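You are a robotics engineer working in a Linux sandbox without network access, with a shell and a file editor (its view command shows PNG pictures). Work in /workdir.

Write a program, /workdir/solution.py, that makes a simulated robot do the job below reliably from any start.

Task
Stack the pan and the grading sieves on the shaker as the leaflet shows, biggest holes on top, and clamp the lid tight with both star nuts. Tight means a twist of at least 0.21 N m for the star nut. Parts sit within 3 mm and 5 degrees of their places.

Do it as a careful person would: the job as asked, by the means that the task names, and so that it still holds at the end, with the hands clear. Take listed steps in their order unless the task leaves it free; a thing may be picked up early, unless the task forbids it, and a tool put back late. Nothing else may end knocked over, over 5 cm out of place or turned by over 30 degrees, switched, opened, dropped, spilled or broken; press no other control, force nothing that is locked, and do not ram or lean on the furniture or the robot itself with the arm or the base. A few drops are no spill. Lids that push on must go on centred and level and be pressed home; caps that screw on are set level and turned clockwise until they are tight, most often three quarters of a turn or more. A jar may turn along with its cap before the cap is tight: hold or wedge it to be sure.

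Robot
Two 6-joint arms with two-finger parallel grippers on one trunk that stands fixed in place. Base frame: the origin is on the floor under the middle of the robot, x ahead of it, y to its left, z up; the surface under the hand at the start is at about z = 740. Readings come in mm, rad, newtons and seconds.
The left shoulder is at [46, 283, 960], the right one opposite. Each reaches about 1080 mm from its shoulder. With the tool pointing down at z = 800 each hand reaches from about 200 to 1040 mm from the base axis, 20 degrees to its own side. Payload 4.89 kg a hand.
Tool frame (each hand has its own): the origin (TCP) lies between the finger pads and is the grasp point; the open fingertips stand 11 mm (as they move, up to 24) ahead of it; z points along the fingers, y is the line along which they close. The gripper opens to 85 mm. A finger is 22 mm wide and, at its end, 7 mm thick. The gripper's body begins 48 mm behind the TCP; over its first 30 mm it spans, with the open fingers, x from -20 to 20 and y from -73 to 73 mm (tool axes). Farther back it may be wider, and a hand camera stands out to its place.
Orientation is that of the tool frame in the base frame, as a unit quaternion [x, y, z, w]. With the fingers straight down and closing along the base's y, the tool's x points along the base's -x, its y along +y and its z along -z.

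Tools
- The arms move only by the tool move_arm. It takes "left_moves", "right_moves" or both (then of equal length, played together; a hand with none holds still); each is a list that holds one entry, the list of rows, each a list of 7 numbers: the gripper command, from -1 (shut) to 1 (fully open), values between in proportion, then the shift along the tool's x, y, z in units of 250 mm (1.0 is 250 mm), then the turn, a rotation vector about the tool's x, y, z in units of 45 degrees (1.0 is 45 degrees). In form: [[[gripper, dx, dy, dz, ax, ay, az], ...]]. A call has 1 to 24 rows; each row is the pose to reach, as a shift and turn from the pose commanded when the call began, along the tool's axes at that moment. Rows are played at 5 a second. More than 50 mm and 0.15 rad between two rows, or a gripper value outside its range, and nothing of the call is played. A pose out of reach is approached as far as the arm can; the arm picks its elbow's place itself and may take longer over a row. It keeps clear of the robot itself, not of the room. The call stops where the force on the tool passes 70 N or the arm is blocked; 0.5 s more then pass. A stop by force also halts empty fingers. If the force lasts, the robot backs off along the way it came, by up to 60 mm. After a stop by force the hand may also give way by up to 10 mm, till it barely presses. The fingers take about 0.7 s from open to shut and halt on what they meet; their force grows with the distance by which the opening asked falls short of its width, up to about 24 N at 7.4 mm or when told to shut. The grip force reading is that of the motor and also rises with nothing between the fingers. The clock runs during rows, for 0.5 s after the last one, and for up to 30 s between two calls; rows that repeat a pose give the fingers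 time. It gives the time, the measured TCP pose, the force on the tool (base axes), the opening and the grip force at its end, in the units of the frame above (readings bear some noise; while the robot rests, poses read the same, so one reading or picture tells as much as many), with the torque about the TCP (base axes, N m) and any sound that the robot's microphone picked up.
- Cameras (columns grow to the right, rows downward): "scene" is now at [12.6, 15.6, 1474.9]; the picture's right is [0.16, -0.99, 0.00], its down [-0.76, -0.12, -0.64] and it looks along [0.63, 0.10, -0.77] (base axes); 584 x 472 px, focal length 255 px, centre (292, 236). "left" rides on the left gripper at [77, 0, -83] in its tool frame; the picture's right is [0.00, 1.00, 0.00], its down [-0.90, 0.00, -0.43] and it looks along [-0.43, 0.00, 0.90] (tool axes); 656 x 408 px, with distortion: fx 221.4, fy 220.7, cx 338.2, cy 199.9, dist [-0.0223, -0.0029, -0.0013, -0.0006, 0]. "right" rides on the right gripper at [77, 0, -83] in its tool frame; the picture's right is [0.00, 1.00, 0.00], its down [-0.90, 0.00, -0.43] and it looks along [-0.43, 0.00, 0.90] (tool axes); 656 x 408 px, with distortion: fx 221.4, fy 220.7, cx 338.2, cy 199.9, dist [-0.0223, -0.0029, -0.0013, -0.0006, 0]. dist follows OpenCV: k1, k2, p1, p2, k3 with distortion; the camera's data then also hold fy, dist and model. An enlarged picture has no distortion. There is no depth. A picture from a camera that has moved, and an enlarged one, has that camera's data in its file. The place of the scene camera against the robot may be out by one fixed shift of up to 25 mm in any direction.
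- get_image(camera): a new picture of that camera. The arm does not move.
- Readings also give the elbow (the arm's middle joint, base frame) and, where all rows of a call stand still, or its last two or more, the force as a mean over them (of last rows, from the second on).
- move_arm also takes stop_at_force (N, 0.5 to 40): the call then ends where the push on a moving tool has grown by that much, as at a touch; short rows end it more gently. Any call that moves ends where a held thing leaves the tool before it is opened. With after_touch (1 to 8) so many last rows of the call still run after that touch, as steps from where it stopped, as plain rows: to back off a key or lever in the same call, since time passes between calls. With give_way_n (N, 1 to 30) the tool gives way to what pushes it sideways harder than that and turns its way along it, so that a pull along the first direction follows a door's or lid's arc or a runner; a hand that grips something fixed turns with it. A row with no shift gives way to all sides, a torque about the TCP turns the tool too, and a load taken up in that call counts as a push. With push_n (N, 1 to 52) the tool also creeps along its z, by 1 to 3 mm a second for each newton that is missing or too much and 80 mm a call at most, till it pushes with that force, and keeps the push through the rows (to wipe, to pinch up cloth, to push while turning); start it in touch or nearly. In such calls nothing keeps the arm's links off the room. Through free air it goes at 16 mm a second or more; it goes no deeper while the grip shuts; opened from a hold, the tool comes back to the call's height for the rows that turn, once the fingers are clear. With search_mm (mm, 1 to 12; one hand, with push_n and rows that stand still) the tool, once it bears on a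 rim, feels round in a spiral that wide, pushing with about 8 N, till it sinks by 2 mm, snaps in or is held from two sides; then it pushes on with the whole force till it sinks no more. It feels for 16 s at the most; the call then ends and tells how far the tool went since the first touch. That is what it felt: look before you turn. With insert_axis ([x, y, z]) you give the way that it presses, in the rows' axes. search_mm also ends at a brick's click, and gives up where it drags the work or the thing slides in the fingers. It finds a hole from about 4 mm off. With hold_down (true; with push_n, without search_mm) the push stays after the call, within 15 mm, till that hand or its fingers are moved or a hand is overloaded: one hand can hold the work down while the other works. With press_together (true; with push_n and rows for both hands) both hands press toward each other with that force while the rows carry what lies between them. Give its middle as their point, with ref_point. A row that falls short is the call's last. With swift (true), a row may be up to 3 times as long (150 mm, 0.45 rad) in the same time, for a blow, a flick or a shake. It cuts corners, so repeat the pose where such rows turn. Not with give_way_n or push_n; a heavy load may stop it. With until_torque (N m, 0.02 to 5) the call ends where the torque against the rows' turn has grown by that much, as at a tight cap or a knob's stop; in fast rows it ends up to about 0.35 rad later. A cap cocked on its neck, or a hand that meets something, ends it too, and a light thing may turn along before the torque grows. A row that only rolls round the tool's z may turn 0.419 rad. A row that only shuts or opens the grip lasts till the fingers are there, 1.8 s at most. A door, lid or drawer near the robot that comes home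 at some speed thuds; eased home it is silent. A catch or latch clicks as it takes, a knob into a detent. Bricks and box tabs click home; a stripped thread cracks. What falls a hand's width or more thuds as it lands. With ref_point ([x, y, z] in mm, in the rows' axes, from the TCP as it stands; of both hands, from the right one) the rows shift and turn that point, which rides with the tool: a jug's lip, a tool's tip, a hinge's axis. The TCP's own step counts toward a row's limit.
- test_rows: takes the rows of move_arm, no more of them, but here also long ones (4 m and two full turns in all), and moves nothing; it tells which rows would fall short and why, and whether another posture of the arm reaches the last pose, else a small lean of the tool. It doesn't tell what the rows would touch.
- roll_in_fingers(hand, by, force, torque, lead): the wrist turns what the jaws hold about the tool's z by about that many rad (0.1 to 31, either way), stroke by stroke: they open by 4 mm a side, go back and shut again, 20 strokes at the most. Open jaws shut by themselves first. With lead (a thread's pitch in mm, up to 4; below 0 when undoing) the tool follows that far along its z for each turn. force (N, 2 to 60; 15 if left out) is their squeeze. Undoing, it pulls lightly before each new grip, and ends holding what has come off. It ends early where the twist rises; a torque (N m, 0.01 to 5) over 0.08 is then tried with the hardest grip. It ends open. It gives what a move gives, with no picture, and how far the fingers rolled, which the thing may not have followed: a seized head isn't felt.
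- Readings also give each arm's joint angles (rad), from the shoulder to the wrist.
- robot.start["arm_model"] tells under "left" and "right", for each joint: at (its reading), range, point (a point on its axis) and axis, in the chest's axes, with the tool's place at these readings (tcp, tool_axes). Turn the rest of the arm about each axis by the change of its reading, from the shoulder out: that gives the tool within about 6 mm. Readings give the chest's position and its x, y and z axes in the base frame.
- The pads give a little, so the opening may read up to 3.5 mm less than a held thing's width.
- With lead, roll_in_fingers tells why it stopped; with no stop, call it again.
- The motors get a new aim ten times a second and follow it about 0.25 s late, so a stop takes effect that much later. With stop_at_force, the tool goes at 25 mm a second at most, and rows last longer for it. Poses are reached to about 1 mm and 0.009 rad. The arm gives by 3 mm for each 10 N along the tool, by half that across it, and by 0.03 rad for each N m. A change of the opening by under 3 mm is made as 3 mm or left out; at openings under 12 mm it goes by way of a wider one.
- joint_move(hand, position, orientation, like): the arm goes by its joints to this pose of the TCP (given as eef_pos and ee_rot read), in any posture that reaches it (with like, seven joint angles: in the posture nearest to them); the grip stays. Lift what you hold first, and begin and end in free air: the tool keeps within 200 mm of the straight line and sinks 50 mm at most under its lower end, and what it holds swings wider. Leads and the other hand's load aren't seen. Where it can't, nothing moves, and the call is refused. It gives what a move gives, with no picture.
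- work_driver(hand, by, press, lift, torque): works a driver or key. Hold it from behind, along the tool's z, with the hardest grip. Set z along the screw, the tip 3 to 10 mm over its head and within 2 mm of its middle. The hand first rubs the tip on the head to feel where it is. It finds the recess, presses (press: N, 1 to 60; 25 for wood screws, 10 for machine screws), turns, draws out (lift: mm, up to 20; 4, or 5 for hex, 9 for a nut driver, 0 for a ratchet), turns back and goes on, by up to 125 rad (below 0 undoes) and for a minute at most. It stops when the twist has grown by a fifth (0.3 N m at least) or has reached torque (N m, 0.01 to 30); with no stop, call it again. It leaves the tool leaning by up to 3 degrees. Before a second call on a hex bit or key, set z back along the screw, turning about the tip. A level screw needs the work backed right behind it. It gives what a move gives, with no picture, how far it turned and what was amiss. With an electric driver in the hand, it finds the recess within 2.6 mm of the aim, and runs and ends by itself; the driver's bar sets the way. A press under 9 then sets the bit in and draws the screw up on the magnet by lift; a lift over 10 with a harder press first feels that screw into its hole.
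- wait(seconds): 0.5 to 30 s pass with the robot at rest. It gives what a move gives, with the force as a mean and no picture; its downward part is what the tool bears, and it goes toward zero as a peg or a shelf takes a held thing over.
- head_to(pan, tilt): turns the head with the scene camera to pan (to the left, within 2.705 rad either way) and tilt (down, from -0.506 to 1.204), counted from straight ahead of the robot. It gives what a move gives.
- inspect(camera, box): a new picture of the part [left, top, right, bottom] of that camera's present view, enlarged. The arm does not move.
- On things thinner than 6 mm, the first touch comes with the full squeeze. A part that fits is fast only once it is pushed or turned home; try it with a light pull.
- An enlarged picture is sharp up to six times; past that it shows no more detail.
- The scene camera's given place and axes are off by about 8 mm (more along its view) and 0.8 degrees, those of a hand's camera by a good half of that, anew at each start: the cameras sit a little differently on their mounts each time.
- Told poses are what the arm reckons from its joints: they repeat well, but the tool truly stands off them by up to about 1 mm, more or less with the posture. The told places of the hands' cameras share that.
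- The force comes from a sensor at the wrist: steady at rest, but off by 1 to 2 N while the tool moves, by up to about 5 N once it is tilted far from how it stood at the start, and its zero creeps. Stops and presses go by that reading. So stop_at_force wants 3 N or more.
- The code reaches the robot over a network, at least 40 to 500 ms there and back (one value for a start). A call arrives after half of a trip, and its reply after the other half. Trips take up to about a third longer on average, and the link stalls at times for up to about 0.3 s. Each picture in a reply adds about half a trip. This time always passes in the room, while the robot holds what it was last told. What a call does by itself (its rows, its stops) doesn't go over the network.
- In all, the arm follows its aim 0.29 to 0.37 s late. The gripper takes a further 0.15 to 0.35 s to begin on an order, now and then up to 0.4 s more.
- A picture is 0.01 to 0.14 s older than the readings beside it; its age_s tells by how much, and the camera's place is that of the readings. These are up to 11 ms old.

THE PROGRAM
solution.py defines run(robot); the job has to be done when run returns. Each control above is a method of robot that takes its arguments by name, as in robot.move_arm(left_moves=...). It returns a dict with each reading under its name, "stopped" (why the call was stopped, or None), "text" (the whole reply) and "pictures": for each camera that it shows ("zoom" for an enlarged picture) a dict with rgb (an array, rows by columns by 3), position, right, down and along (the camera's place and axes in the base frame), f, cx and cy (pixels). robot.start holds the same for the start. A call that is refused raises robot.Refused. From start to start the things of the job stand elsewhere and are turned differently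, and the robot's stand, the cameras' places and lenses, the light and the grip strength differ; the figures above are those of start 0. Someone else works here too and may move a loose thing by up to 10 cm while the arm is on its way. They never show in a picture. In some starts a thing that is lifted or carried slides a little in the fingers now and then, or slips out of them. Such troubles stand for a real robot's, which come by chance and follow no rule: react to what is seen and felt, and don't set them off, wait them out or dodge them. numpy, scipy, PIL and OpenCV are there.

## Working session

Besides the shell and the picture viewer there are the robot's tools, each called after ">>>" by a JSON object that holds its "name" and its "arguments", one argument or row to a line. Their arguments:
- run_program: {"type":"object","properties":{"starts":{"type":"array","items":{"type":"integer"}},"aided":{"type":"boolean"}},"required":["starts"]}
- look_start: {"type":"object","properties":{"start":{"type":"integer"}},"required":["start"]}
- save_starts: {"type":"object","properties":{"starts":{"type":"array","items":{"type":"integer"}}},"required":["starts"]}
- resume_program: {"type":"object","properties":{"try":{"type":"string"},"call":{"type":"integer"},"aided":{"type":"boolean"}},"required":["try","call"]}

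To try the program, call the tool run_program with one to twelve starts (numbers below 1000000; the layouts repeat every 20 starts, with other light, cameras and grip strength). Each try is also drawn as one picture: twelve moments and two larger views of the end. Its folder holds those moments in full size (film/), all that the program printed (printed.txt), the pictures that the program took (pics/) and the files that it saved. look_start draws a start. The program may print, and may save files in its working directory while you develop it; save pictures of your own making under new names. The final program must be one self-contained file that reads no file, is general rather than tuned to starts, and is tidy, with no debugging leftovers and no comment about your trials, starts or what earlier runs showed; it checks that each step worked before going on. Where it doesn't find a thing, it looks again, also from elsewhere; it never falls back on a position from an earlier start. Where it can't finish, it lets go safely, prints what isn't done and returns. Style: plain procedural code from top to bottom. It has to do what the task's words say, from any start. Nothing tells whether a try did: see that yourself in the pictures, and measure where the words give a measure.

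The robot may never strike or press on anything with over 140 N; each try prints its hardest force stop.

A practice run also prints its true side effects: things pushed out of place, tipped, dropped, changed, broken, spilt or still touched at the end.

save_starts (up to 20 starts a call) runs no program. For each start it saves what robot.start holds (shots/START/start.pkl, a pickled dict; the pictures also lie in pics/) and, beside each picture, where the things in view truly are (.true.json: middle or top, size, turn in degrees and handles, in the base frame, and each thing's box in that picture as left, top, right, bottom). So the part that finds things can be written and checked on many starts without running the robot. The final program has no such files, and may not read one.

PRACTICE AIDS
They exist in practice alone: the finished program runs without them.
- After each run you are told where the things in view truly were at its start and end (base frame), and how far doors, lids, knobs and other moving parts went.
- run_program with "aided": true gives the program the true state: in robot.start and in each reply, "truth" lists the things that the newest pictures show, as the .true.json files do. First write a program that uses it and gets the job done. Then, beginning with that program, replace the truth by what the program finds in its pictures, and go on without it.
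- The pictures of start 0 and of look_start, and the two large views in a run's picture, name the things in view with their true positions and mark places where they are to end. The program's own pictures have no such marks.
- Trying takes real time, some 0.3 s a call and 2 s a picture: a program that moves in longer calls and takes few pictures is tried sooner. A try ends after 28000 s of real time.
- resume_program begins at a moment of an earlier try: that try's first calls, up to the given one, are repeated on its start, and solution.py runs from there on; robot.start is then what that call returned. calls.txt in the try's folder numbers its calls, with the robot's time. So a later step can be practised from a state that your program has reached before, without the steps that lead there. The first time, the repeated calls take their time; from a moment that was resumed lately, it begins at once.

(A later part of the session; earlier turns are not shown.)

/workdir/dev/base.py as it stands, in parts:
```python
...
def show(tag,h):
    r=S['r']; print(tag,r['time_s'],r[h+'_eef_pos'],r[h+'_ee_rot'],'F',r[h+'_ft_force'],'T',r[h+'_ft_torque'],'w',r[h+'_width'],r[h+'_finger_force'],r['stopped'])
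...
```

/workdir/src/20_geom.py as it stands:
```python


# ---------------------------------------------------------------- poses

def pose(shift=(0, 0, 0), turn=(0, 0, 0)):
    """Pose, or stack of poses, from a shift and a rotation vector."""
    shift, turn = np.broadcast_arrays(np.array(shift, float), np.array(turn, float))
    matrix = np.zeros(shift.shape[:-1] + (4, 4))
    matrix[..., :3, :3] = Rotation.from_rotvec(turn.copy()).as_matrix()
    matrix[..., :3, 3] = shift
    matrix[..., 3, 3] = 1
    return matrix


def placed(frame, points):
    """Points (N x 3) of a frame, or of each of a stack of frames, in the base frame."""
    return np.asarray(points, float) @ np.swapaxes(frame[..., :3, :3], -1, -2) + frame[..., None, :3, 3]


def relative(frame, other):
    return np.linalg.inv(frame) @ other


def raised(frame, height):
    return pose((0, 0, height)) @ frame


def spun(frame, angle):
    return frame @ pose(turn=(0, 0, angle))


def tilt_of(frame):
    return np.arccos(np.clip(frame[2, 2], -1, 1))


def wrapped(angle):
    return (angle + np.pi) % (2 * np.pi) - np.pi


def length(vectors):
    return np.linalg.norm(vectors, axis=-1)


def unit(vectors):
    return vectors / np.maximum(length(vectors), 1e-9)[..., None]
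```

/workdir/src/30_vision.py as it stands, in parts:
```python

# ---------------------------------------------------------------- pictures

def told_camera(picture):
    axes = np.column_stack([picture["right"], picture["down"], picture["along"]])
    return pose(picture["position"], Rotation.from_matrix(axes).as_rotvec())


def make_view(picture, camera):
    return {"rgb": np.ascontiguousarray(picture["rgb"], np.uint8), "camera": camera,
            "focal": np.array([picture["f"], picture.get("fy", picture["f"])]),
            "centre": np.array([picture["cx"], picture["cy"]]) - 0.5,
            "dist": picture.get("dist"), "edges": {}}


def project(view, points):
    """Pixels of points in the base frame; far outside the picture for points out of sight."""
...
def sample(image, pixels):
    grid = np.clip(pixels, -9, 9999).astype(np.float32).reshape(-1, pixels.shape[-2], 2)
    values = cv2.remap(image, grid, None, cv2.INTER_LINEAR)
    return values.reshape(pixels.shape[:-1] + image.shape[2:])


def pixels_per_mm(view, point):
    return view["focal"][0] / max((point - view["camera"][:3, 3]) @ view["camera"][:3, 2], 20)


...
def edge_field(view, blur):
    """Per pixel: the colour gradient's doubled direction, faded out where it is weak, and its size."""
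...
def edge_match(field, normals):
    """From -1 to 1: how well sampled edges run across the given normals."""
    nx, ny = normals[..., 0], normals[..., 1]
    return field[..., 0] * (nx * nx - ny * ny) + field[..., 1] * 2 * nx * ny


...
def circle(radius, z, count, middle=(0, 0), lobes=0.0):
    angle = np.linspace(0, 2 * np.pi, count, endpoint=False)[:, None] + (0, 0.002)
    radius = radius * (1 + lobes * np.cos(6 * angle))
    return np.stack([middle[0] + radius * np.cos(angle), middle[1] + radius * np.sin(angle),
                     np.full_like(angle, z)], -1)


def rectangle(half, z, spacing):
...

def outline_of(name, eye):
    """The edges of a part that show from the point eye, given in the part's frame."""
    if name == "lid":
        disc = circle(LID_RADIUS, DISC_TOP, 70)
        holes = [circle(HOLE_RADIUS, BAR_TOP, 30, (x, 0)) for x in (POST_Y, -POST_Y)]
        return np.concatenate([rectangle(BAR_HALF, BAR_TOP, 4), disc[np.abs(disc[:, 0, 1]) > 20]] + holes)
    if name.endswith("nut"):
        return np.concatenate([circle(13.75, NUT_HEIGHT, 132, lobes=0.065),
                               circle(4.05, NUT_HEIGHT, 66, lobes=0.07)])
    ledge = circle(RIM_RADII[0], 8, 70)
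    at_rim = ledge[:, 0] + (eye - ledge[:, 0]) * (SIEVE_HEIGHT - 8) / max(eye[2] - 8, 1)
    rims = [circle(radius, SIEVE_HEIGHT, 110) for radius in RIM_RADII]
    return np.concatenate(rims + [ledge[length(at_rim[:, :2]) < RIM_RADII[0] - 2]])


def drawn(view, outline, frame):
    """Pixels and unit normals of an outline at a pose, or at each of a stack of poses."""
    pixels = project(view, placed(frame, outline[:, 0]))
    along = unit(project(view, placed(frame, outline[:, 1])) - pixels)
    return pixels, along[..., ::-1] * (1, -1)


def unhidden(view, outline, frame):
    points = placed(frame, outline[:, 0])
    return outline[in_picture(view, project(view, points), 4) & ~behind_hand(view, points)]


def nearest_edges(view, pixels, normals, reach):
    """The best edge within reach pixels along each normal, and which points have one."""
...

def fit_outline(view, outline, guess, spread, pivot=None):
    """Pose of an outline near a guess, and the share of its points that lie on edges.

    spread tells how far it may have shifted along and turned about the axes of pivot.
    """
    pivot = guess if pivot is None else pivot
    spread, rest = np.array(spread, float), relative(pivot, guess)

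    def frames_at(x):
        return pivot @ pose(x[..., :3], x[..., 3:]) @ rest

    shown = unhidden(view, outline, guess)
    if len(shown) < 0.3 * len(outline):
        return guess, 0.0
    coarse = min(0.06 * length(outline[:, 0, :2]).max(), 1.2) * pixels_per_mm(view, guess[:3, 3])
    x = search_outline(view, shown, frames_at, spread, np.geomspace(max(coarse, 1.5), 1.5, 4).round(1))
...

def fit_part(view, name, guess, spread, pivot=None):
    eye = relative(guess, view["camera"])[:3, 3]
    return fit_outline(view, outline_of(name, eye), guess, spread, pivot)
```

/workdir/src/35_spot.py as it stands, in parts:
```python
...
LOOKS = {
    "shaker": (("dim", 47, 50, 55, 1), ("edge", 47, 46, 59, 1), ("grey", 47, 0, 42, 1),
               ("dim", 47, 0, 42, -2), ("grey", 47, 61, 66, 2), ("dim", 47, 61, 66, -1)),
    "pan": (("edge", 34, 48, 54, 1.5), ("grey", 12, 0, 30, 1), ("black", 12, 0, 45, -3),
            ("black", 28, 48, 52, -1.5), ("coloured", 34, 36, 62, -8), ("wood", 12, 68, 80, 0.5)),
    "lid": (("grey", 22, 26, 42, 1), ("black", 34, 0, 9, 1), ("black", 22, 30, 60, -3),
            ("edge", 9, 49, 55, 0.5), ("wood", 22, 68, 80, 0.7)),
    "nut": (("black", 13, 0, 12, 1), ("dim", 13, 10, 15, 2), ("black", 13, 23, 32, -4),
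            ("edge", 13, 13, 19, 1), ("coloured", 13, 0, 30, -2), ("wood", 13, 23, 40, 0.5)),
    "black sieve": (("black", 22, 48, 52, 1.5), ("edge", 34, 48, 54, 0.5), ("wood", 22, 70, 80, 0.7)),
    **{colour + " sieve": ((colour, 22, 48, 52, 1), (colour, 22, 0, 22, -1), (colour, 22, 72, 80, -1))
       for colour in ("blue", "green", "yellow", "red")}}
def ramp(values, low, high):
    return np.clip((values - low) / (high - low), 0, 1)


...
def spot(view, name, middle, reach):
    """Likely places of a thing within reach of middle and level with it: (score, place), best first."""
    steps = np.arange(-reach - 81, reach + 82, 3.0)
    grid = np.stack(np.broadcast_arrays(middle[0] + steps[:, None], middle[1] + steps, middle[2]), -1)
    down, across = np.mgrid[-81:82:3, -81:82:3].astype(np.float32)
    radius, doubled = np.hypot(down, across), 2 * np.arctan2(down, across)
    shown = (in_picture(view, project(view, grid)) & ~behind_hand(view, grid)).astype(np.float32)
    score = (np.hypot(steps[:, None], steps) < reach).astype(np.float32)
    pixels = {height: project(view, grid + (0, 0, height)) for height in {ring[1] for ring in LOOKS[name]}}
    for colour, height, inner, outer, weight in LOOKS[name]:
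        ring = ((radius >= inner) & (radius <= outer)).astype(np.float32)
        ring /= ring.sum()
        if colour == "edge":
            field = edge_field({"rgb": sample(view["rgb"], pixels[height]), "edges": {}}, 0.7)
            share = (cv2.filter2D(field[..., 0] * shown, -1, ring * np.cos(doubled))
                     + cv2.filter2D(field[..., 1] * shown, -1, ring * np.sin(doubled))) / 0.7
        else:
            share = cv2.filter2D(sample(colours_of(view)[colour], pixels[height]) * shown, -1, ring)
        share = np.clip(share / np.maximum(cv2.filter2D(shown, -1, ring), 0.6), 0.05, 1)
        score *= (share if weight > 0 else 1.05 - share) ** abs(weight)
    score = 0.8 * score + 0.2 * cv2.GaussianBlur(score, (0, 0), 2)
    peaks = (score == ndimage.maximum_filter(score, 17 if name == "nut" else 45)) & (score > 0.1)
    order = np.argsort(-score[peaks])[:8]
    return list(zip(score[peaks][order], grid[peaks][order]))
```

View /tmp/a.png

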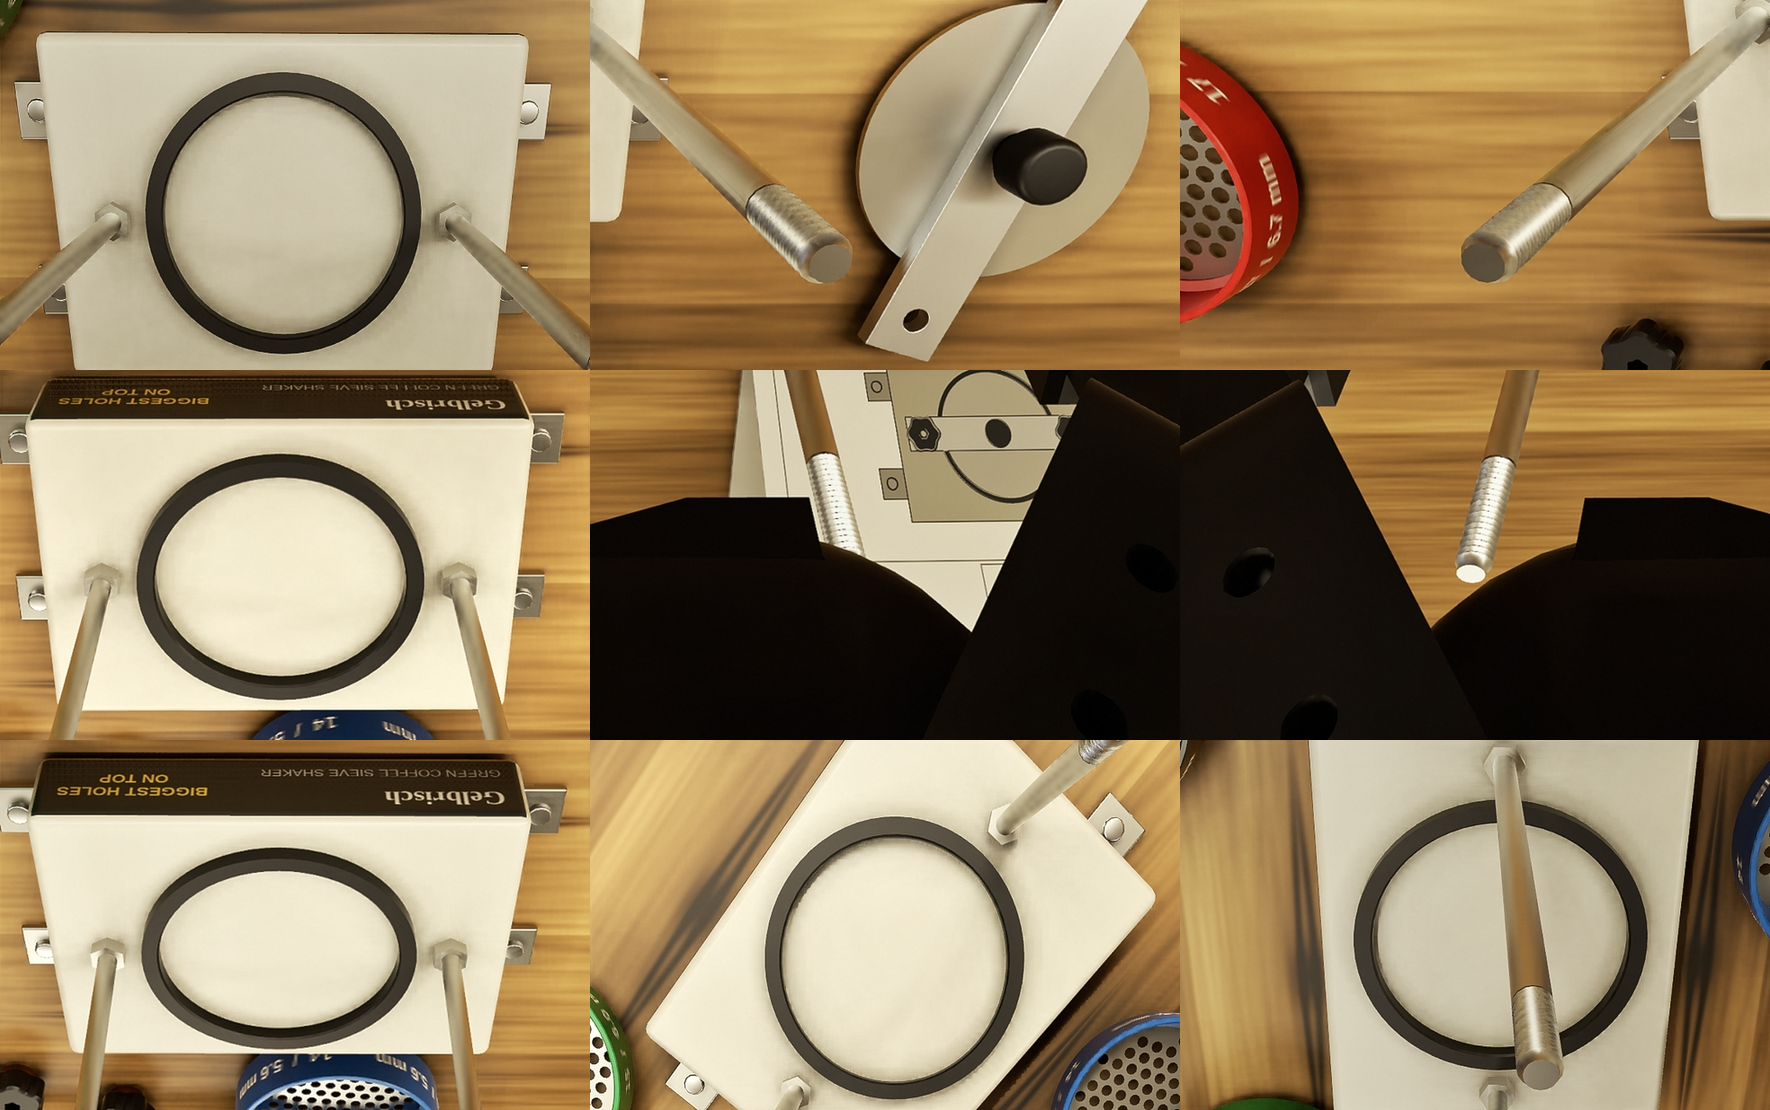

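```bash
cd /workdir; python3 - <<'EOF'
p='/workdir/src/30_vision.py'; s=open(p).read()
old=s[s.index("def outline_of"):s.index("def drawn")]
new='''def outline_of(name, eye):
    """The edges of a thing that show from the point eye, given in the thing's frame."""
    if name == "shaker":
        rings = [circle(radius, SEAT_HEIGHT, 120) for radius in SEAT_RADII]
        for ring, outward in zip(rings, (-1, 1)):
            wall_shows = outward * ((eye[:2] - ring[:, 0, :2]) * ring[:, 0, :2]).sum(1) > 0
            ring[wall_shows, :, 2] = 0
        return np.concatenate(rings)
    if name == "post":
        across = POST_RADIUS * unit(np.array([-eye[1], eye[0], 0]))
        axis = (np.linspace(-22, -4, 14)[:, None] + (0, 0.01))[..., None] * (0, 0, 1)
        return np.concatenate([circle(POST_TIP_RADIUS, 0, 48), axis + across, axis - across])
    if name == "lid":
        disc = circle(LID_RADIUS, DISC_TOP, 70)
        holes = [circle(HOLE_RADIUS, BAR_TOP, 30, (x, 0)) for x in (POST_Y, -POST_Y)]
        return np.concatenate([rectangle(BAR_HALF, BAR_TOP, 4), disc[np.abs(disc[:, 0, 1]) > 20]] + holes)
    if name in NUTS:
        return np.concatenate([circle(13.85, NUT_HEIGHT, 132, lobes=0.065),
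                               circle(4.05, NUT_HEIGHT, 66, lobes=0.07)])
    ledge = circle(RIM_RADII[0], LEDGE, 70)
    at_rim = ledge[:, 0] + (eye - ledge[:, 0]) * (SIEVE_HEIGHT - LEDGE) / max(eye[2] - LEDGE, 1)
    rims = [circle(radius, SIEVE_HEIGHT, 110) for radius in RIM_RADII]
    return np.concatenate(rims + [ledge[length(at_rim[:, :2]) < RIM_RADII[0] - 2]])


'''
s=s.replace(old,new)
s=s.replace('''def fit_part(view, name, guess, spread, pivot=None):
    eye = relative(guess, view["camera"])[:3, 3]
    return fit_outline(view, outline_of(name, eye), guess, spread, pivot)
''','''def line_of_sight(view, frame):
    """A pose at the frame's origin whose z points to the camera."""
    return pose(frame[:3, 3], lean_to(unit(view["camera"][:3, 3] - frame[:3, 3])))
''')
s=s.replace('''def fit_outline(view, outline, guess, spread, pivot=None):
    """Pose of an outline near a guess, and the share of its points that lie on edges.''','''def fit_thing(view, name, guess, spread, pivot=None):
    """Pose of a thing near a guess, and the share of its outline that lies on edges.''')
s=s.replace('''    pivot = guess if pivot is None else pivot
    spread, rest = np.array(spread, float), relative(pivot, guess)
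''','''    outline = outline_of(name, relative(guess, view["camera"])[:3, 3])
    pivot = guess if pivot is None else pivot
    spread, rest = np.maximum(spread, 1e-3), relative(pivot, guess)
''')
open(p,'w').write(s)
p='/workdir/src/20_geom.py'; s=open(p).read()
s+='''

def lean_to(up):
    """The level rotation vector that leans the base's z to the unit vector up."""
    return unit(np.cross((0, 0, 1), up)) * np.arccos(np.clip(up[..., 2:], -1, 1))


def yaw_of(frame):
    """The turn about z that is left of a pose once its lean is taken out."""
    return np.arctan2(frame[..., 1, 0] - frame[..., 0, 1], frame[..., 0, 0] + frame[..., 1, 1])
'''
s=s.replace("    return frame @ pose(turn=(0, 0, angle))","    return frame @ pose(turn=np.multiply.outer(angle, (0, 0, 1)))")
s=s.replace("np.clip(frame[2, 2], -1, 1)","np.clip(frame[..., 2, 2], -1, 1)")
s=s.replace("Rotation.from_rotvec(turn.copy()).as_matrix()","Rotation.from_rotvec(turn.reshape(-1, 3).copy()).as_matrix().reshape(turn.shape + (3,))")
open(p,'w').write(s)
p='/workdir/src/35_spot.py'; s=open(p).read()
s=s.replace('''    "nut": (("black", 13, 0, 12, 1), ("dim", 13, 10, 15, 2), ("black", 13, 23, 32, -4),
            ("edge", 13, 13, 19, 1), ("coloured", 13, 0, 30, -2), ("wood", 13, 23, 40, 0.5)),
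''','')
s=s.replace('''    **{colour + " sieve"''','''    **dict.fromkeys(NUTS, (("black", 13, 0, 12, 1), ("dim", 13, 10, 15, 2), ("black", 13, 23, 32, -4),
                           ("edge", 13, 13, 19, 1), ("coloured", 13, 0, 30, -2), ("wood", 13, 23, 40, 0.2))),
    **{colour + " sieve"''')
s=s.replace('name == "nut"','name in NUTS')
open(p,'w').write(s)
EOF
cat > src/10_head.py <<'EOF'
"""Stack the pan and the sieves on the shaker, put the lid on and clamp it with both star nuts.

Lengths are in mm, angles in rad, poses are 4 x 4 matrices. A part's own frame lies at the
middle of its underside with z up. The shaker's frame lies on its deck at the middle of the
seat ring, with the posts on its y axis and x pointing away from the robot.
"""
import cv2
import numpy as np
from scipy import ndimage
from scipy.optimize import least_squares
from scipy.sparse.csgraph import dijkstra
from scipy.spatial.transform import Rotation

DEG = np.pi / 180

# The leaflet's order from the bottom up: the pan, then holes of 5.6, 6.0, 6.3, 6.7 and 7.1 mm.
STACK = ("pan", "blue sieve", "green sieve", "yellow sieve", "red sieve", "black sieve", "lid")
NUTS = ("first nut", "second nut")
POSTS = {"left post": 1, "right post": -1}

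# Sizes of the things.
TABLE_Z = 740.0
DECK_HEIGHT, DECK_HALF = 44.0, (67.0, 92.0)
SEAT_RADII, SEAT_HEIGHT = (49.1, 56.1), 6.0
POST_Y, POST_HEIGHT, POST_RADIUS, POST_TIP_RADIUS = 70.0, 201.0, 4.0, 3.0
RIM_RADII, SIEVE_HEIGHT, STACK_STEP, LEDGE = (48.8, 51.6), 34.0, 28.0, 8.0
BAR_HALF, BAR_TOP, HOLE_RADIUS, LID_RADIUS, DISC_TOP = (85.0, 14.0), 17.0, 4.75, 52.0, 9.0
NUT_HEIGHT, NUT_LEAD_IN, THREAD_PITCH = 20.0, 8.0, 1.25

# How each part is handled.
#   blocks   cover it: (half length, half width, rounding, top)
#   grip     the TCP's place in it, which repeats `spins` times round its axis
#   opening  of the fingers around it;  widths  the range that they read when they hold it
#   engages  how far over its seat it first meets what it goes on
#   slides   how far it may shift and turn in the fingers, along and about the tool's axes
SIEVE = {"blocks": ((0, 0, 52, 34),), "grip": (0, 50, 35), "spins": 24, "opening": 26, "widths": (1.5, 9),
         "engages": 6, "slides": (3, 0.5, 4, 0.03, 0.12, 0.03)}
LID = {"blocks": ((0, 0, 52, 9), (85, 14, 0, 17), (0, 0, 12, 41)), "grip": (0, 0, 35), "spins": 2,
       "opening": 46, "widths": (20, 33), "engages": 24, "slides": (3, 0.5, 3, 0.03, 0.1, 0.05)}
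NUT = {"blocks": ((0, 0, 16, 20),), "grip": (0, 0, 27), "spins": 6, "opening": 44, "widths": (23, 35),
       "engages": NUT_LEAD_IN, "slides": (3, 0.5, 3, 0.03, 0.1, 0.3)}
PARTS = {**dict.fromkeys(STACK, SIEVE), "lid": LID, **dict.fromkeys(NUTS, NUT)}

# Twists of a nut in N m: it has met the lid, what the task asks, what it is tightened to.
SNUG, TIGHT, TIGHTEN_TO = 0.12, 0.21, 0.32

# Sizes of the arms.
ARMS = {"left": 1, "right": -1}
SHOULDER = (60.0, 420.0, 960.0)
UPPER_ARM, FOREARM, WRIST_LINK, WRIST_OFFSET, HAND_LENGTH = 425.0, 392.0, 100.0, 134.0, 242.0
ROLL_LIMIT = 168 * DEG
ROW_SHIFT, ROW_TURN, ROW_ROLL = 46.0, 0.135, 0.41
MARGIN = 20.0
EOF
cat > src/40_room.py <<'EOF'


# ---------------------------------------------------------------- the arms and the room around them
# A station is a tool pose as six numbers: its place, its lean about x and y, and its yaw.

DOWN = pose(turn=(0, np.pi, 0))


def shoulder_of(arm):
    return np.multiply(SHOULDER, (1, ARMS[arm], 1))


def posture(arm, tools):
    """The arm's joints for tool poses, its heading, its wrist's roll and the reach that it has to spare."""
    shoulder = shoulder_of(arm)
    wrist = tools[..., :3, 3] - HAND_LENGTH * tools[..., :3, 2]
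    out = (wrist - shoulder)[..., :2]
    heading = (np.arctan2(out[..., 1], out[..., 0])
               + ARMS[arm] * np.arcsin(np.minimum(WRIST_OFFSET / length(out), 1)))
    across = np.stack([-np.sin(heading), np.cos(heading), 0 * heading], -1)
    link = unit(np.cross(tools[..., :3, 2], across))
    knuckle = wrist - WRIST_LINK * link
    cuff = knuckle + ARMS[arm] * WRIST_OFFSET * across
    span, along = length(cuff - shoulder)[..., None], unit(cuff - shoulder)
    foot = (UPPER_ARM ** 2 - FOREARM ** 2 + span ** 2) / (2 * span)
    elbow = shoulder + foot * along + np.sqrt(np.maximum(UPPER_ARM ** 2 - foot ** 2, 0)) * np.cross(along, across)
    roll = np.arctan2((link * tools[..., :3, 1]).sum(-1), -(link * tools[..., :3, 0]).sum(-1))
    spare = np.minimum(UPPER_ARM + FOREARM - 2 - span[..., 0], length(out) - 270)
    return {"joints": (wrist, knuckle, cuff, elbow), "heading": heading, "roll": roll,
            "spare": np.minimum(spare, 200 * (ROLL_LIMIT - np.abs(roll)))}


def station_of(arm, tools):
    upright, heading = tools @ DOWN, posture(arm, tools)["heading"]
    yaw = heading + wrapped(yaw_of(upright) - heading)
    return np.concatenate([tools[..., :3, 3], lean_to(upright[..., :3, 2])[..., :2], yaw[..., None]], -1)


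def tools_at(stations):
    return spun(pose(stations[..., :3], stations[..., 3:] * (1, 1, 0)), stations[..., 5]) @ DOWN


def rows_between(first, last):
    return np.maximum(length((last - first)[..., :3]) / ROW_SHIFT, length((last - first)[..., 3:]) / ROW_TURN)


def tool_of(job, arm):
    now = job["now"]
    return pose(now[arm + "_eef_pos"], Rotation.from_quat(now[arm + "_ee_rot"]).as_rotvec())


def post_tip(shaker, post):
    return shaker @ pose((0, POSTS[post] * POST_Y, POST_HEIGHT))


def arm_balls(arm, tools, width, held=None):
    """Middles and radii of balls that cover the arm, the hand and what it holds."""
    fingers = [(0, side * (width / 2 + out), z, radius) for side in (1, -1)
               for out, z, radius in ((2, 13, 12), (8, -12, 17), (12, -42, 24))]
    hand = np.array(fingers + [(0, 0, z, 45) for z in (-85, -125, -165, -205)]
                    + [(77, 0, -88, 24), (60, 0, -125, 26)])
    wrist, knuckle, cuff, elbow = posture(arm, tools)["joints"]
    links = [wrist + share * (knuckle - wrist) for share in (0, 0.4, 0.8, 1.2)]
    links += [knuckle + share * (cuff - knuckle) for share in (0.3, 0.6, 0.9, 1.2)]
    links += [cuff + share * (elbow - cuff) for share in np.linspace(0.1, 1, 9)]
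    middles = [placed(tools, hand[:, :3]), np.stack(links, -2)]
    radii = [hand[:, 3], np.full(len(links), 48)]
    if held:
        for half_x, half_y, rounding, _ in PARTS[held["name"]]["blocks"]:
            edge = rectangle((half_x, half_y), DISC_TOP, 20)[::2] if half_x else circle(rounding, 0, 16)
            middles.append(placed(tools @ held["pose"], edge[:, 0]))
            radii.append(np.zeros(len(edge)))
    return np.concatenate(middles, -2), np.concatenate(radii)


def stack_top(job):
    """Height over the deck of the rim that the next part goes on."""
    return SEAT_HEIGHT + STACK_STEP * sum(name in job["done"] for name in STACK[:-1])


def obstacles(job):
    """Upright blocks by name, with the frame they stand in. What lies far back is kept clear of."""
    shaker = job["shaker"]
    found = {"table": (shaker, [(2000, 2000, 0, -DECK_HEIGHT)]),
             "back": (pose((job["back"] + 1000, 0, 0)), [(1000, 2000, 0, 3000)]),
             "deck": (shaker, [(*DECK_HALF, 0, 0), (58, 116, 0, 8 - DECK_HEIGHT)]),
             "stack": (shaker, [(0, 0, SEAT_RADII[1], stack_top(job))])}
    found.update({post: (post_tip(shaker, post), [(0, 0, POST_RADIUS, 0)]) for post in POSTS})
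    found.update({name: (frame, PARTS[name]["blocks"]) for name, frame in job["things"].items()})
    return found


def block_gaps(job, points, without=()):
    """Distance of points from the nearest obstacle."""
    gaps = np.full(points.shape[:-1], np.inf)
    for name, (frame, blocks) in obstacles(job).items():
        if name not in without:
            x, y, z = np.moveaxis((points - frame[:3, 3]) @ frame[:3, :3], -1, 0)
            for half_x, half_y, rounding, top in blocks:
                beside = corner_gap(np.abs(x) - half_x, np.abs(y) - half_y) - rounding
                gaps = np.minimum(gaps, corner_gap(beside, z - top))
    return gaps


def corner_gap(a, b):
    return np.hypot(np.maximum(a, 0), np.maximum(b, 0)) + np.minimum(np.maximum(a, b), 0)


def clearance(job, arm, tools, width, held=None, without=()):
    """For each tool pose the arm's distance from anything else; far below zero where it cannot reach."""
    middles, radii = arm_balls(arm, tools, width, held)
    other = "left" if arm == "right" else "right"
    others, their_radii = arm_balls(other, tool_of(job, other), 85)
    squares = (middles ** 2).sum(-1)[..., None] + (others ** 2).sum(-1) - 2 * middles @ others.T
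    apart = (np.sqrt(np.abs(squares)) - their_radii).min(-1) - MARGIN
    gaps = (np.minimum(block_gaps(job, middles, without), apart) - radii).min(-1)
    return np.where(posture(arm, tools)["spare"] >= 0, gaps, -999)


def route(job, arm, goal, width):
    """Stations of a short clear way from where the tool is to a goal pose, or None."""
    held, rng = job[arm]["held"], np.random.default_rng(0)
    ends = station_of(arm, np.stack([tool_of(job, arm), goal]))
    end_gaps = clearance(job, arm, tools_at(ends), width, held)
    if end_gaps[1] < 0:
        return None

    def clear(stations):
        eased = np.maximum(end_gaps, -30) - 3 + 2 * rows_between(stations[:, None], ends)
        return clearance(job, arm, tools_at(stations), width, held) >= np.minimum(eased.min(1), MARGIN)

    between = ends[0] + np.linspace(0, 1, 4)[:, None] * (ends[1] - ends[0])
    detours = np.array([(-back, 0, up, 0, 0, 0) for back in (0, 70, 160, 280) for up in (0, 30, 110, 200)])
    scattered = ends[0] + rng.uniform(0, 1, (160, 1)) * (ends[1] - ends[0])
    scattered += rng.normal(size=(160, 6)) * (130, 150, 0, 0.1, 0.1, 0.6) + (-60, 0, 0, 0, 0, 0)
    scattered[:, 2] += rng.exponential(60, 160)
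    nodes = np.vstack([(between[:, None] + detours[1:]).reshape(-1, 6), scattered])
    nodes = np.vstack([ends, nodes[clear(nodes)]])
    costs = rows_between(nodes[:, None], nodes) + 0.004 * length(nodes[:, None, :3] - nodes[:, :3]) + 2
    checked = np.zeros(costs.shape, bool)
    for _ in range(1500):
        totals, before = dijkstra(costs, indices=1, return_predecessors=True)
        if np.isinf(totals[0]):
            break
        way = [0]
        while way[-1] != 1:
            way.append(before[way[-1]])
        for a, b in zip(way, way[1:]):
            count = int(5 * rows_between(nodes[a], nodes[b])) + 3
            if not checked[a, b] and not clear(np.linspace(nodes[a], nodes[b], count)[1:-1]).all():
                costs[a, b] = costs[b, a] = np.inf
            checked[a, b] = checked[b, a] = True
        if np.isfinite(costs[way[:-1], way[1:]]).all():
            return nodes[way]
    return None
EOF
cat > src/50_move.py <<'EOF'


# ---------------------------------------------------------------- moving

def send(job, arm, steps, widths, **options):
    """One call with steps from the commanded pose; tells whether it ran to its end."""
    turns = Rotation.from_matrix(steps[:, :3, :3]).as_rotvec()
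    grips = np.broadcast_to(widths, len(steps)) / 42.5 - 1
    return send_rows(job, arm, np.column_stack([grips, steps[:, :3, 3] / 250, turns / (45 * DEG)]), **options)


def send_rows(job, arm, rows, **options):
    job["now"] = job["robot"].move_arm(**{arm + "_moves": [rows.tolist()]}, **options)
    job[arm].update(width=(rows[-1, 0] + 1) * 42.5, parked=False)
    return not job["now"]["stopped"]


def follow(job, arm, stations, width=None, step=ROW_SHIFT, **options):
    """Go through stations in straight lines, resting at each; tells whether nothing stopped the arm."""
    width = job[arm]["width"] if width is None else width
    rows = []
    for first, last in zip(stations, stations[1:]):
        count = int(max(rows_between(first, last), length((last - first)[:3]) / step)) + 1
        rows += [*np.linspace(first, last, count + 1)[1:], last]
    for batch in np.array_split(np.array(rows + rows[-1:]), len(rows) // 24 + 1):
        if not send(job, arm, relative(tool_of(job, arm), tools_at(batch)), width, **options):
            return False
    return True


def straight(job, arm, goal, **options):
    return follow(job, arm, station_of(arm, np.stack([tool_of(job, arm), goal])), **options)


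def set_fingers(job, arm, width):
    send(job, arm, pose(np.zeros((3, 3))), width)


def park(job, arm):
    if not job[arm]["parked"]:
        travel(job, arm, tools_at(np.array([390, 480 * ARMS[arm], 1060, 0, 0, 0.0])), alone=False)
        job[arm]["parked"] = True


def travel(job, arm, goal, width=None, alone=True):
    """Bring the tool to a pose by a clear way, with the other arm parked; tells whether it arrived."""
    if alone:
        park(job, "left" if arm == "right" else "right")
    stations = route(job, arm, goal, max(width or 0, job["now"][arm + "_width"]))
    if stations is None or not follow(job, arm, stations, width):
        return False
    return length(relative(tool_of(job, arm), goal)[:3, 3]) < 8
EOF
cat > src/60_look.py <<'EOF'


# ---------------------------------------------------------------- looking

def take_picture(job, camera, lens, points=None, border=0):
    """A camera's whole picture, or its part around some points enlarged, with a border in mm."""
    if points is not None:
        pixels, size = project(lens, points), np.array(lens["rgb"].shape[1::-1])
        pad = border * pixels_per_mm(lens, points.mean(0))
        low, high = np.clip(pixels.min(0) - pad, 0, size), np.clip(pixels.max(0) + pad, 0, size)
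        if (high - low).min() > 20:
            return job["robot"].inspect(camera=camera, box=[*low.tolist(), *high.tolist()])["pictures"]["zoom"]
    return job["robot"].get_image(camera=camera)["pictures"][camera]


def scene_view(job, points=None, border=0):
    picture = take_picture(job, "scene", job["scene"], points, border)
    return make_view(picture, pose(job["scene shift"]) @ told_camera(picture))


def hand_view(job, arm, points=None, border=0):
    hand = job[arm]
    lens = dict(hand["lens"], camera=tool_of(job, arm) @ hand["mount"] @ hand["correction"])
    picture = take_picture(job, arm, lens, points, border)
    told = pose(-hand["bias"]) @ told_camera(picture)
    return dict(make_view(picture, told @ hand["correction"]), told=told,
                tool=told @ np.linalg.inv(hand["mount"]), width=job["now"][arm + "_width"])


def close_up(job, arm, name, frame, border=12):
    """An enlarged view of a thing that lies at about this pose."""
    return hand_view(job, arm, placed(frame, outline_of(name, np.array([1.0, 0, 200]))[:, 0]), border)


def go_to_see(job, arm, target, distance, lean, yaw):
    """Point a hand's camera at a target, leaning in from the arm's side, and more so if need be."""
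    out = unit((target - shoulder_of(arm)) * (1, 1, 0))
    eye = job[arm]["mount"][:3, 3]
    for more in range(0, 40, 6):
        turn = np.cross(out, (0, 0, 1)) * (lean + more) * DEG
        tool = (spun(pose(target, turn), np.arctan2(out[1], out[0]) + yaw * DEG) @ DOWN
                @ pose(-eye - distance * np.array([-0.2, 0, 0.98])))
        if clearance(job, arm, tool, 30) > 1.5 * MARGIN and posture(arm, tool)["spare"] > 10:
            return travel(job, arm, tool, 30)
    return False


# ---------------------------------------------------------------- the shaker and the cameras' mounts

def find_shaker(job):
    """Rough place of the shaker from the head's camera, which is turned about if it does not show."""
    pan, tilt = job["now"]["head pan, tilt"]
    for turn in (0, 0.5, -0.5):
        if turn:
            job["now"] = job["robot"].head_to(pan=pan + turn, tilt=tilt)
            job["scene"] = scene_view(job)
        spots = spot(job["scene"], "shaker", (700, 0, TABLE_Z), 600)
        if spots and spots[0][0] > 0.15:
            job["shaker"] = pose(spots[0][1] + (0, 0, DECK_HEIGHT))
            job["back"] = job["shaker"][0, 3] + 185
            return
    raise RuntimeError("the shaker is not in sight")


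def ring_edges(job, view):
    """Points on the seat ring with their edges and normals in a view, or None if it does not show."""
    spots = spot(view, "shaker", job["shaker"][:3, 3] - (0, 0, DECK_HEIGHT), 66)
    if not spots:
        return None
    guess = pose(spots[0][1] + (0, 0, DECK_HEIGHT))
    ring, quality = fit_thing(view, "shaker", guess, (2, 2, 10, 0.015, 0.015, 0.01), line_of_sight(view, guess))
    if quality < 0.55:
        return None
    shown = unhidden(view, outline_of("shaker", relative(ring, view["camera"])[:3, 3]), ring)
    pixels, normals = drawn(view, shown, ring)
    edges, found = nearest_edges(view, pixels, normals, 2.5)
    return {"view": view, "ring": ring, "points": shown[found, 0], "edges": edges[found], "normals": normals[found]}


def deck_yaw(views, middle):
    """The turn at which the deck's four sides lie best on edges of the views."""
    sides = np.stack([rectangle(np.add(DECK_HALF, more), -1, 100) for more in np.arange(-3, 3.1, 0.25)])
    best = 0.0
    for reach, count, blur in ((90 * DEG, 121, 3.0), (2 * DEG, 81, 1.5)):
        yaws, score = best + np.linspace(-reach, reach, count), 0
        for view in views:
            pixels, normals = drawn(view, sides.reshape(-1, 2, 3), spun(pose(middle), yaws))
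            field = sample(edge_field(view, blur), pixels)
            match = edge_match(field, normals) * np.sqrt(field[..., 2])
            score += match.reshape(count, len(sides), 4, -1).mean(3).max(1).sum(1)
        best = yaws[score.argmax()]
    return best


def calibrate(job, arm):
    """Find how the hand's camera sits and where the shaker stands, from views of the seat ring."""
    hand, sights, overviews = job[arm], [], []
    for distance, lean, yaw, overview in ((400, 20, 0, False), (220, 45, -30, False), (260, 30, -100, False),
                                          (350, -5, -30, True), (260, 30, 70, False), (360, 0, 150, True)):
        if go_to_see(job, arm, job["shaker"][:3, 3], distance, lean, ARMS[arm] * yaw):
            sight = ring_edges(job, close_up(job, arm, "shaker", job["shaker"], 35 if sights else 60))
            if sight:
                sights.append(dict(sight, tool=tool_of(job, arm)))
                job["shaker"][:2, 3] = sight["ring"][:2, 3]
            if overview:
                overviews.append(hand_view(job, arm))
    if len(sights) < 3:
        raise RuntimeError(f"the {arm} hand cannot see the shaker's seat")

    tools, told = np.stack([s["tool"] for s in sights]), np.stack([s["view"]["told"] for s in sights])

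    def told_misfit(x):
        gaps = placed(tools, [x[:3]])[:, 0] + x[3:] - told[:, :3, 3]
        return np.concatenate([gaps.ravel(), 0.15 * x[3:]])

    eye, hand["bias"] = least_squares(told_misfit, np.zeros(6)).x.reshape(2, 3)
    hand["mount"] = pose(eye, Rotation.from_matrix(relative(tools, told)[:, :3, :3]).mean().as_rotvec())

    def ring_misfit(x):
        gaps = [x[:3] * 0.1, x[3:6] * 60]
        for sight in sights:
            view = sight["view"]
            view["camera"] = pose(-hand["bias"]) @ view["told"] @ pose(x[:3], x[3:6])
            across = ((project(view, sight["points"] + x[6:]) - sight["edges"]) * sight["normals"]).sum(1)
            gaps.append(across / pixels_per_mm(view, x[6:]))
        return np.concatenate(gaps)

    x = least_squares(ring_misfit, np.concatenate([np.zeros(6), job["shaker"][:3, 3]]),
                      x_scale=np.repeat((1, 0.003, 1), 3), loss="soft_l1", f_scale=0.5).x
    hand["correction"] = pose(x[:3], x[3:6])
    hand["shaker"] = spun(pose(x[6:]), deck_yaw([sight["view"] for sight in sights], x[6:]))
    job["shaker"] = hand["shaker"].copy()
    for view in overviews:
        view["camera"] = pose(-hand["bias"]) @ view["told"] @ hand["correction"]
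    return overviews


# ---------------------------------------------------------------- finding the parts

def table_under(job, place):
    return np.array([place[0], place[1], job["shaker"][2, 3] - DECK_HEIGHT])


def assign(job, sightings, least):
    """Give each thing the best of its sightings (score, name, place) that is free; gives their names."""
    things = job["things"]
    open_names = {name for _, name, _ in sightings}
    taken = {name: frame[:3, 3] for name, frame in things.items()
             if name not in open_names and name not in job["done"]}
    seen = []
    for score, name, place in sorted(sightings, key=lambda sighting: -sighting[0] - (sighting[1] not in NUTS)):
        crowded = any(length((place - at)[:2]) < (28 if other in NUTS else 55) for other, at in taken.items())
        mistaken = any(length((place - at)[:2]) < 25 for kind, at in job["mistakes"] if kind is LOOKS[name])
        if score > least and name not in seen and not crowded and not mistaken:
            frame = things.get(name, pose())
            things[name] = spun(pose(place), yaw_of(frame))
            taken[name] = place
            seen.append(name)
    return seen


def sightings_in(job, views, names, middle, reach):
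    return [(score * (1.2 if "tool" in view else 1), name, place) for view in views for name in names
            for score, place in spot(view, name, middle, reach)
            if name in NUTS or np.abs(relative(job["shaker"], pose(place))[:2, 3]).max() > 80]


def scene_views(job):
    """Enlarged views of the table to the left and to the right of the shaker, with both arms parked."""
    for arm in ARMS:
        park(job, arm)
    middle = table_under(job, job["shaker"][:3, 3])
    return [scene_view(job, middle[None] + (-80, side * 250, 0), 330) for side in (1, -1)]


def survey(job):
    """Locate the shaker with both hands and note where the parts lie."""
    find_shaker(job)
    rough = job["shaker"][:3, 3].copy()
    scenes = scene_views(job)
    overviews = calibrate(job, "left") + calibrate(job, "right")
    job["scene shift"] = (job["shaker"][:3, 3] - rough) * (1, 1, 0)
    for view in scenes + [job["scene"]]:
        view["camera"] = pose(job["scene shift"]) @ view["camera"]
    middle = table_under(job, job["shaker"][:3, 3] - (40, 0, 0))
    assign(job, sightings_in(job, scenes, PARTS, middle, 540) + sightings_in(job, overviews, PARTS, middle, 330), 0.3)
    job["first places"] = np.array([frame[:3, 3] for frame in job["things"].values()] + [middle])


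def search(job, name):
    """Look for a missing thing with the head, then with each hand from over the table."""
    job["things"].pop(name, None)
    middle = table_under(job, job["shaker"][:3, 3])
    sightings = sightings_in(job, scene_views(job), [name], middle, 600)
    for ahead, aside in ((60, 120), (0, 330), (-220, 150)):
        for arm, side in ARMS.items():
            if assign(job, sightings, 0.42):
                return
            target = middle + (ahead, side * aside, 0)
            if go_to_see(job, arm, target, 400, 0, side * 140):
                sightings += sightings_in(job, [hand_view(job, arm)], [name], target, 360)
    if not assign(job, sightings, 0.15):
        raise RuntimeError(f"the {name} cannot be found")


def fit_lying(view, name, guess):
    """Pose of a thing that was spotted at guess: level if that fits, else at any height and lean."""
    if name == "lid":
        turned = spun(guess, np.arange(0, 180, 2) * DEG)
        pixels, normals = drawn(view, rectangle(BAR_HALF, BAR_TOP, 4), turned)
        guess = turned[edge_match(sample(edge_field(view, 5), pixels), normals).mean(1).argmax()]
    spin = 0.3 if name in NUTS else 0.06
    level = fit_thing(view, name, guess, (3, 3, 0.7, 0.005, 0.005, spin))
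    if level[1] > 0.7:
        return level
    free = fit_thing(view, name, guess, (6, 6, 20, 0.25, 0.25, spin), line_of_sight(view, raised(guess, 20)))
    return free if free[1] > level[1] + 0.12 else level


def locate(job, arm, name):
    """Look closely for a thing and its neighbours around its last place; tells whether it is there."""
    things = job["things"]
    last = things[name][:3, 3]
    view, sightings = hand_view(job, arm), []
    for other, frame in things.items():
        at = frame[:3, 3]
        if other not in job["done"] and length(at - last) < 220:
            sightings += [(score - length(place - at) / 1500, other, place)
                          for score, place in spot(view, other, at, 135) if length(place - last) < 180]
    if name not in assign(job, [s for s in sightings if s[0] > 0.4 or s[1] == name], 0.15):
        return False
    frame, quality = fit_lying(close_up(job, arm, name, things[name], 45 if name == "lid" else 15), name, things[name])
    if quality > 0.45:
        things[name] = frame
    return quality > 0.45 or length(things[name][:3, 3] - last) > 30
EOF
cat > src/70_handle.py <<'EOF'


# ---------------------------------------------------------------- picking and placing

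def seats_of(job, arm, name):
    """The poses in which a part may be put on, each with the obstacle that it then lies on."""
    shaker = job[arm]["shaker"]
    if name in NUTS:
        return [(spun(raised(post_tip(shaker, post), -NUT_LEAD_IN), np.arange(12) * 30 * DEG), post)
                for post in POSTS if post not in job["nuts"]]
    turns = np.pi / 2 + np.linspace(0, 2 * np.pi, PARTS[name]["spins"], endpoint=False)
    return [(spun(raised(shaker, STACK_STEP * STACK.index(name)), turns), "stack")]


def way_in(job, name, seats):
    """A part comes in level from the shaker's front, since the posts stand close on both sides."""
    over = raised(seats, PARTS[name]["engages"] + (22 if PARTS[name] is SIEVE else 14))
    return pose(-job["shaker"][:3, 0] * (60 if name in NUTS else 125)) @ over, over


def strain(job, arm, tools, width, without):
    """A cost for working at tool poses: it grows near obstacles and near the end of the arm's reach."""
    gaps, spare = clearance(job, arm, tools, width, without=without), posture(arm, tools)["spare"]
    cost = 60 * ramp(gaps, 25, 0) ** 2 + 25 * ramp(spare, 30, 0) ** 2
    return np.where(gaps > 1, cost, np.inf)


def best_seat(job, arm, name, in_hand, start):
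    """The seat that is easiest to reach with a part held so, and its cost, for each station in start."""
    seats, costs, names = [], [], []
    for frames, support in seats_of(job, arm, name):
        tools = np.stack([*way_in(job, name, frames), frames]) @ np.linalg.inv(in_hand)
        cost = strain(job, arm, tools, PARTS[name]["opening"], (name, support, "stack", "lid")).max(0)
        if name in NUTS:
            cost = np.where(tilt_of(tools[0] @ DOWN) < 10 * DEG, cost, np.inf)
            cost = np.where(np.abs(posture(arm, tools[2])["roll"]) < 100 * DEG, cost, np.inf)
        seats.append(frames)
        names += [support] * len(frames)
        costs.append(cost + rows_between(start[..., None, :], station_of(arm, tools[0])))
    costs = np.concatenate(costs, -1)
    best = costs.argmin(-1)
    return np.concatenate(seats)[best], np.array(names)[best], costs.min(-1)


def best_grasp(job, name):
    """The arm and tool pose to take a thing with: upright and fit for its seat where that can be."""
    part, frame = PARTS[name], job["things"][name]
    turned = spun(frame, np.linspace(0, 2 * np.pi, part["spins"], endpoint=False))
    choices = []
    for lean in np.array([0, 14, -14, 30, -30, 45, -45]) * DEG:
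        for flip in (0, np.pi) if part is SIEVE else (0,):
            pads = spun(pose(np.add(part["grip"], (0, 0, 9 * np.sin(abs(lean)) - 16))), flip) @ DOWN
            grip = pads @ pose(turn=(0, lean, 0)) @ pose((0, 0, -16))
            tools = turned @ grip
            for arm in ARMS:
                cost = strain(job, arm, np.stack([tools, raised(tools, 35), raised(tools, 70)]),
                              part["opening"], (name, "table", "stack")).max(0)
                if np.isfinite(cost).any():
                    stations = station_of(arm, tools)
                    cost += np.minimum(best_seat(job, arm, name, np.linalg.inv(grip), stations)[2], 150)
                    cost += rows_between(station_of(arm, raised(tool_of(job, arm), -70)), stations) * 1.2
                    cost += 60 * abs(lean) + 15 * job[arm]["parked"]
                    choices.append((cost.min(), arm, tools[cost.argmin()]))
        if choices and min(choice[0] for choice in choices) < 70:
            break
    if not choices:
        raise RuntimeError(f"no hand can take the {name} where it lies")
    return min(choices, key=lambda choice: choice[0])[1:]


def holds(job, arm):
    low, high = PARTS[job[arm]["held"]["name"]]["widths"]
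    return low < job["now"][arm + "_width"] < high and "left the tool" not in (job["now"]["stopped"] or "")


def let_go(job, arm, rise=50):
    """Open the fingers, note where the part was left and draw the hand off it."""
    held, tool = job[arm]["held"], tool_of(job, arm)
    part = PARTS[held["name"]]
    job["things"][held["name"]], job[arm]["held"] = tool @ held["pose"], None
    set_fingers(job, arm, part["opening"] - 4)
    draw_up(job, arm, rise)


def draw_up(job, arm, rise):
    """Raise the tool; at the end of its reach it leans toward the shoulder as it goes."""
    tool = raised(tool_of(job, arm), rise)
    straight(job, arm, within_reach(arm, tool))


def within_reach(arm, tool):
    """The tool pose, leaned toward the arm's shoulder as far as it takes to reach it."""
    axis = unit(np.cross(tool[:3, 3] - shoulder_of(arm), (0, 0, 1)))
    leaned = pose(tool[:3, 3], np.outer(np.arange(30) * DEG, axis)) @ pose(-tool[:3, 3]) @ tool
    return leaned[(posture(arm, leaned)["spare"] > 3).argmax()]


def pick(job, name):
    """Take a thing up, looking again until it lies where the hand is; gives the arm, or None."""
    for _ in range(6):
        if name not in job["things"]:
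            search(job, name)
        last = job["things"][name][:3, 3]
        job["back"] = max(job["shaker"][0, 3] + 185, last[0] + 75)
        arm, grasp = best_grasp(job, name)
        if not travel(job, arm, raised(grasp, 70), PARTS[name]["opening"]):
            park(job, arm)
            del job["things"][name]
        elif not locate(job, arm, name):
            job["mistakes"].append((LOOKS[name], last))
            del job["things"][name]
        else:
            best_arm, grasp = best_grasp(job, name)
            off = station_of(arm, raised(grasp, 70)) - station_of(arm, tool_of(job, arm))
            if best_arm == arm and length(off[:3]) < 30 and length(off[3:]) < 35 * DEG:
                return arm if take(job, arm, name, grasp) else None
    raise RuntimeError(f"the hand cannot get to the {name}")


def take(job, arm, name, grasp):
    """Go down gently around a thing, shut the fingers and lift it; tells whether it came along."""
    if not (straight(job, arm, raised(grasp, 38 if name == "lid" else 30))
            and straight(job, arm, grasp, step=5, stop_at_force=5)):
        if length(relative(tool_of(job, arm), grasp)[:3, 3]) > 4:
            straight(job, arm, raised(grasp, 70))
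            return False
    set_fingers(job, arm, 0)
    job[arm]["held"] = {"name": name, "pose": relative(grasp, job["things"].pop(name))}
    if not holds(job, arm):
        let_go(job, arm, 70)
        return False
    straight(job, arm, raised(grasp, 70), step=20)
    return True


def check_hold(job, arm):
    """Measure how the part sits in the fingers now; tells whether it is still there."""
    held = job[arm]["held"]
    if not holds(job, arm):
        return False
    view = close_up(job, arm, held["name"], tool_of(job, arm) @ held["pose"])
    fits = []
    for scale in (1, 2.5):
        spread = np.multiply(PARTS[held["name"]]["slides"], scale)
        fits.append(fit_thing(view, held["name"], view["tool"] @ held["pose"], spread, view["tool"] @ pose((0, 0, 15))))
        if fits[-1][1] > 0.65:
            break
    frame, quality = max(fits, key=lambda fit: fit[1])
    if quality > 0.4:
        held["pose"] = relative(view["tool"], frame)
    return quality > 0.4


def tool_for(job, arm, frame):
    """The tool pose that brings the held part to a pose."""
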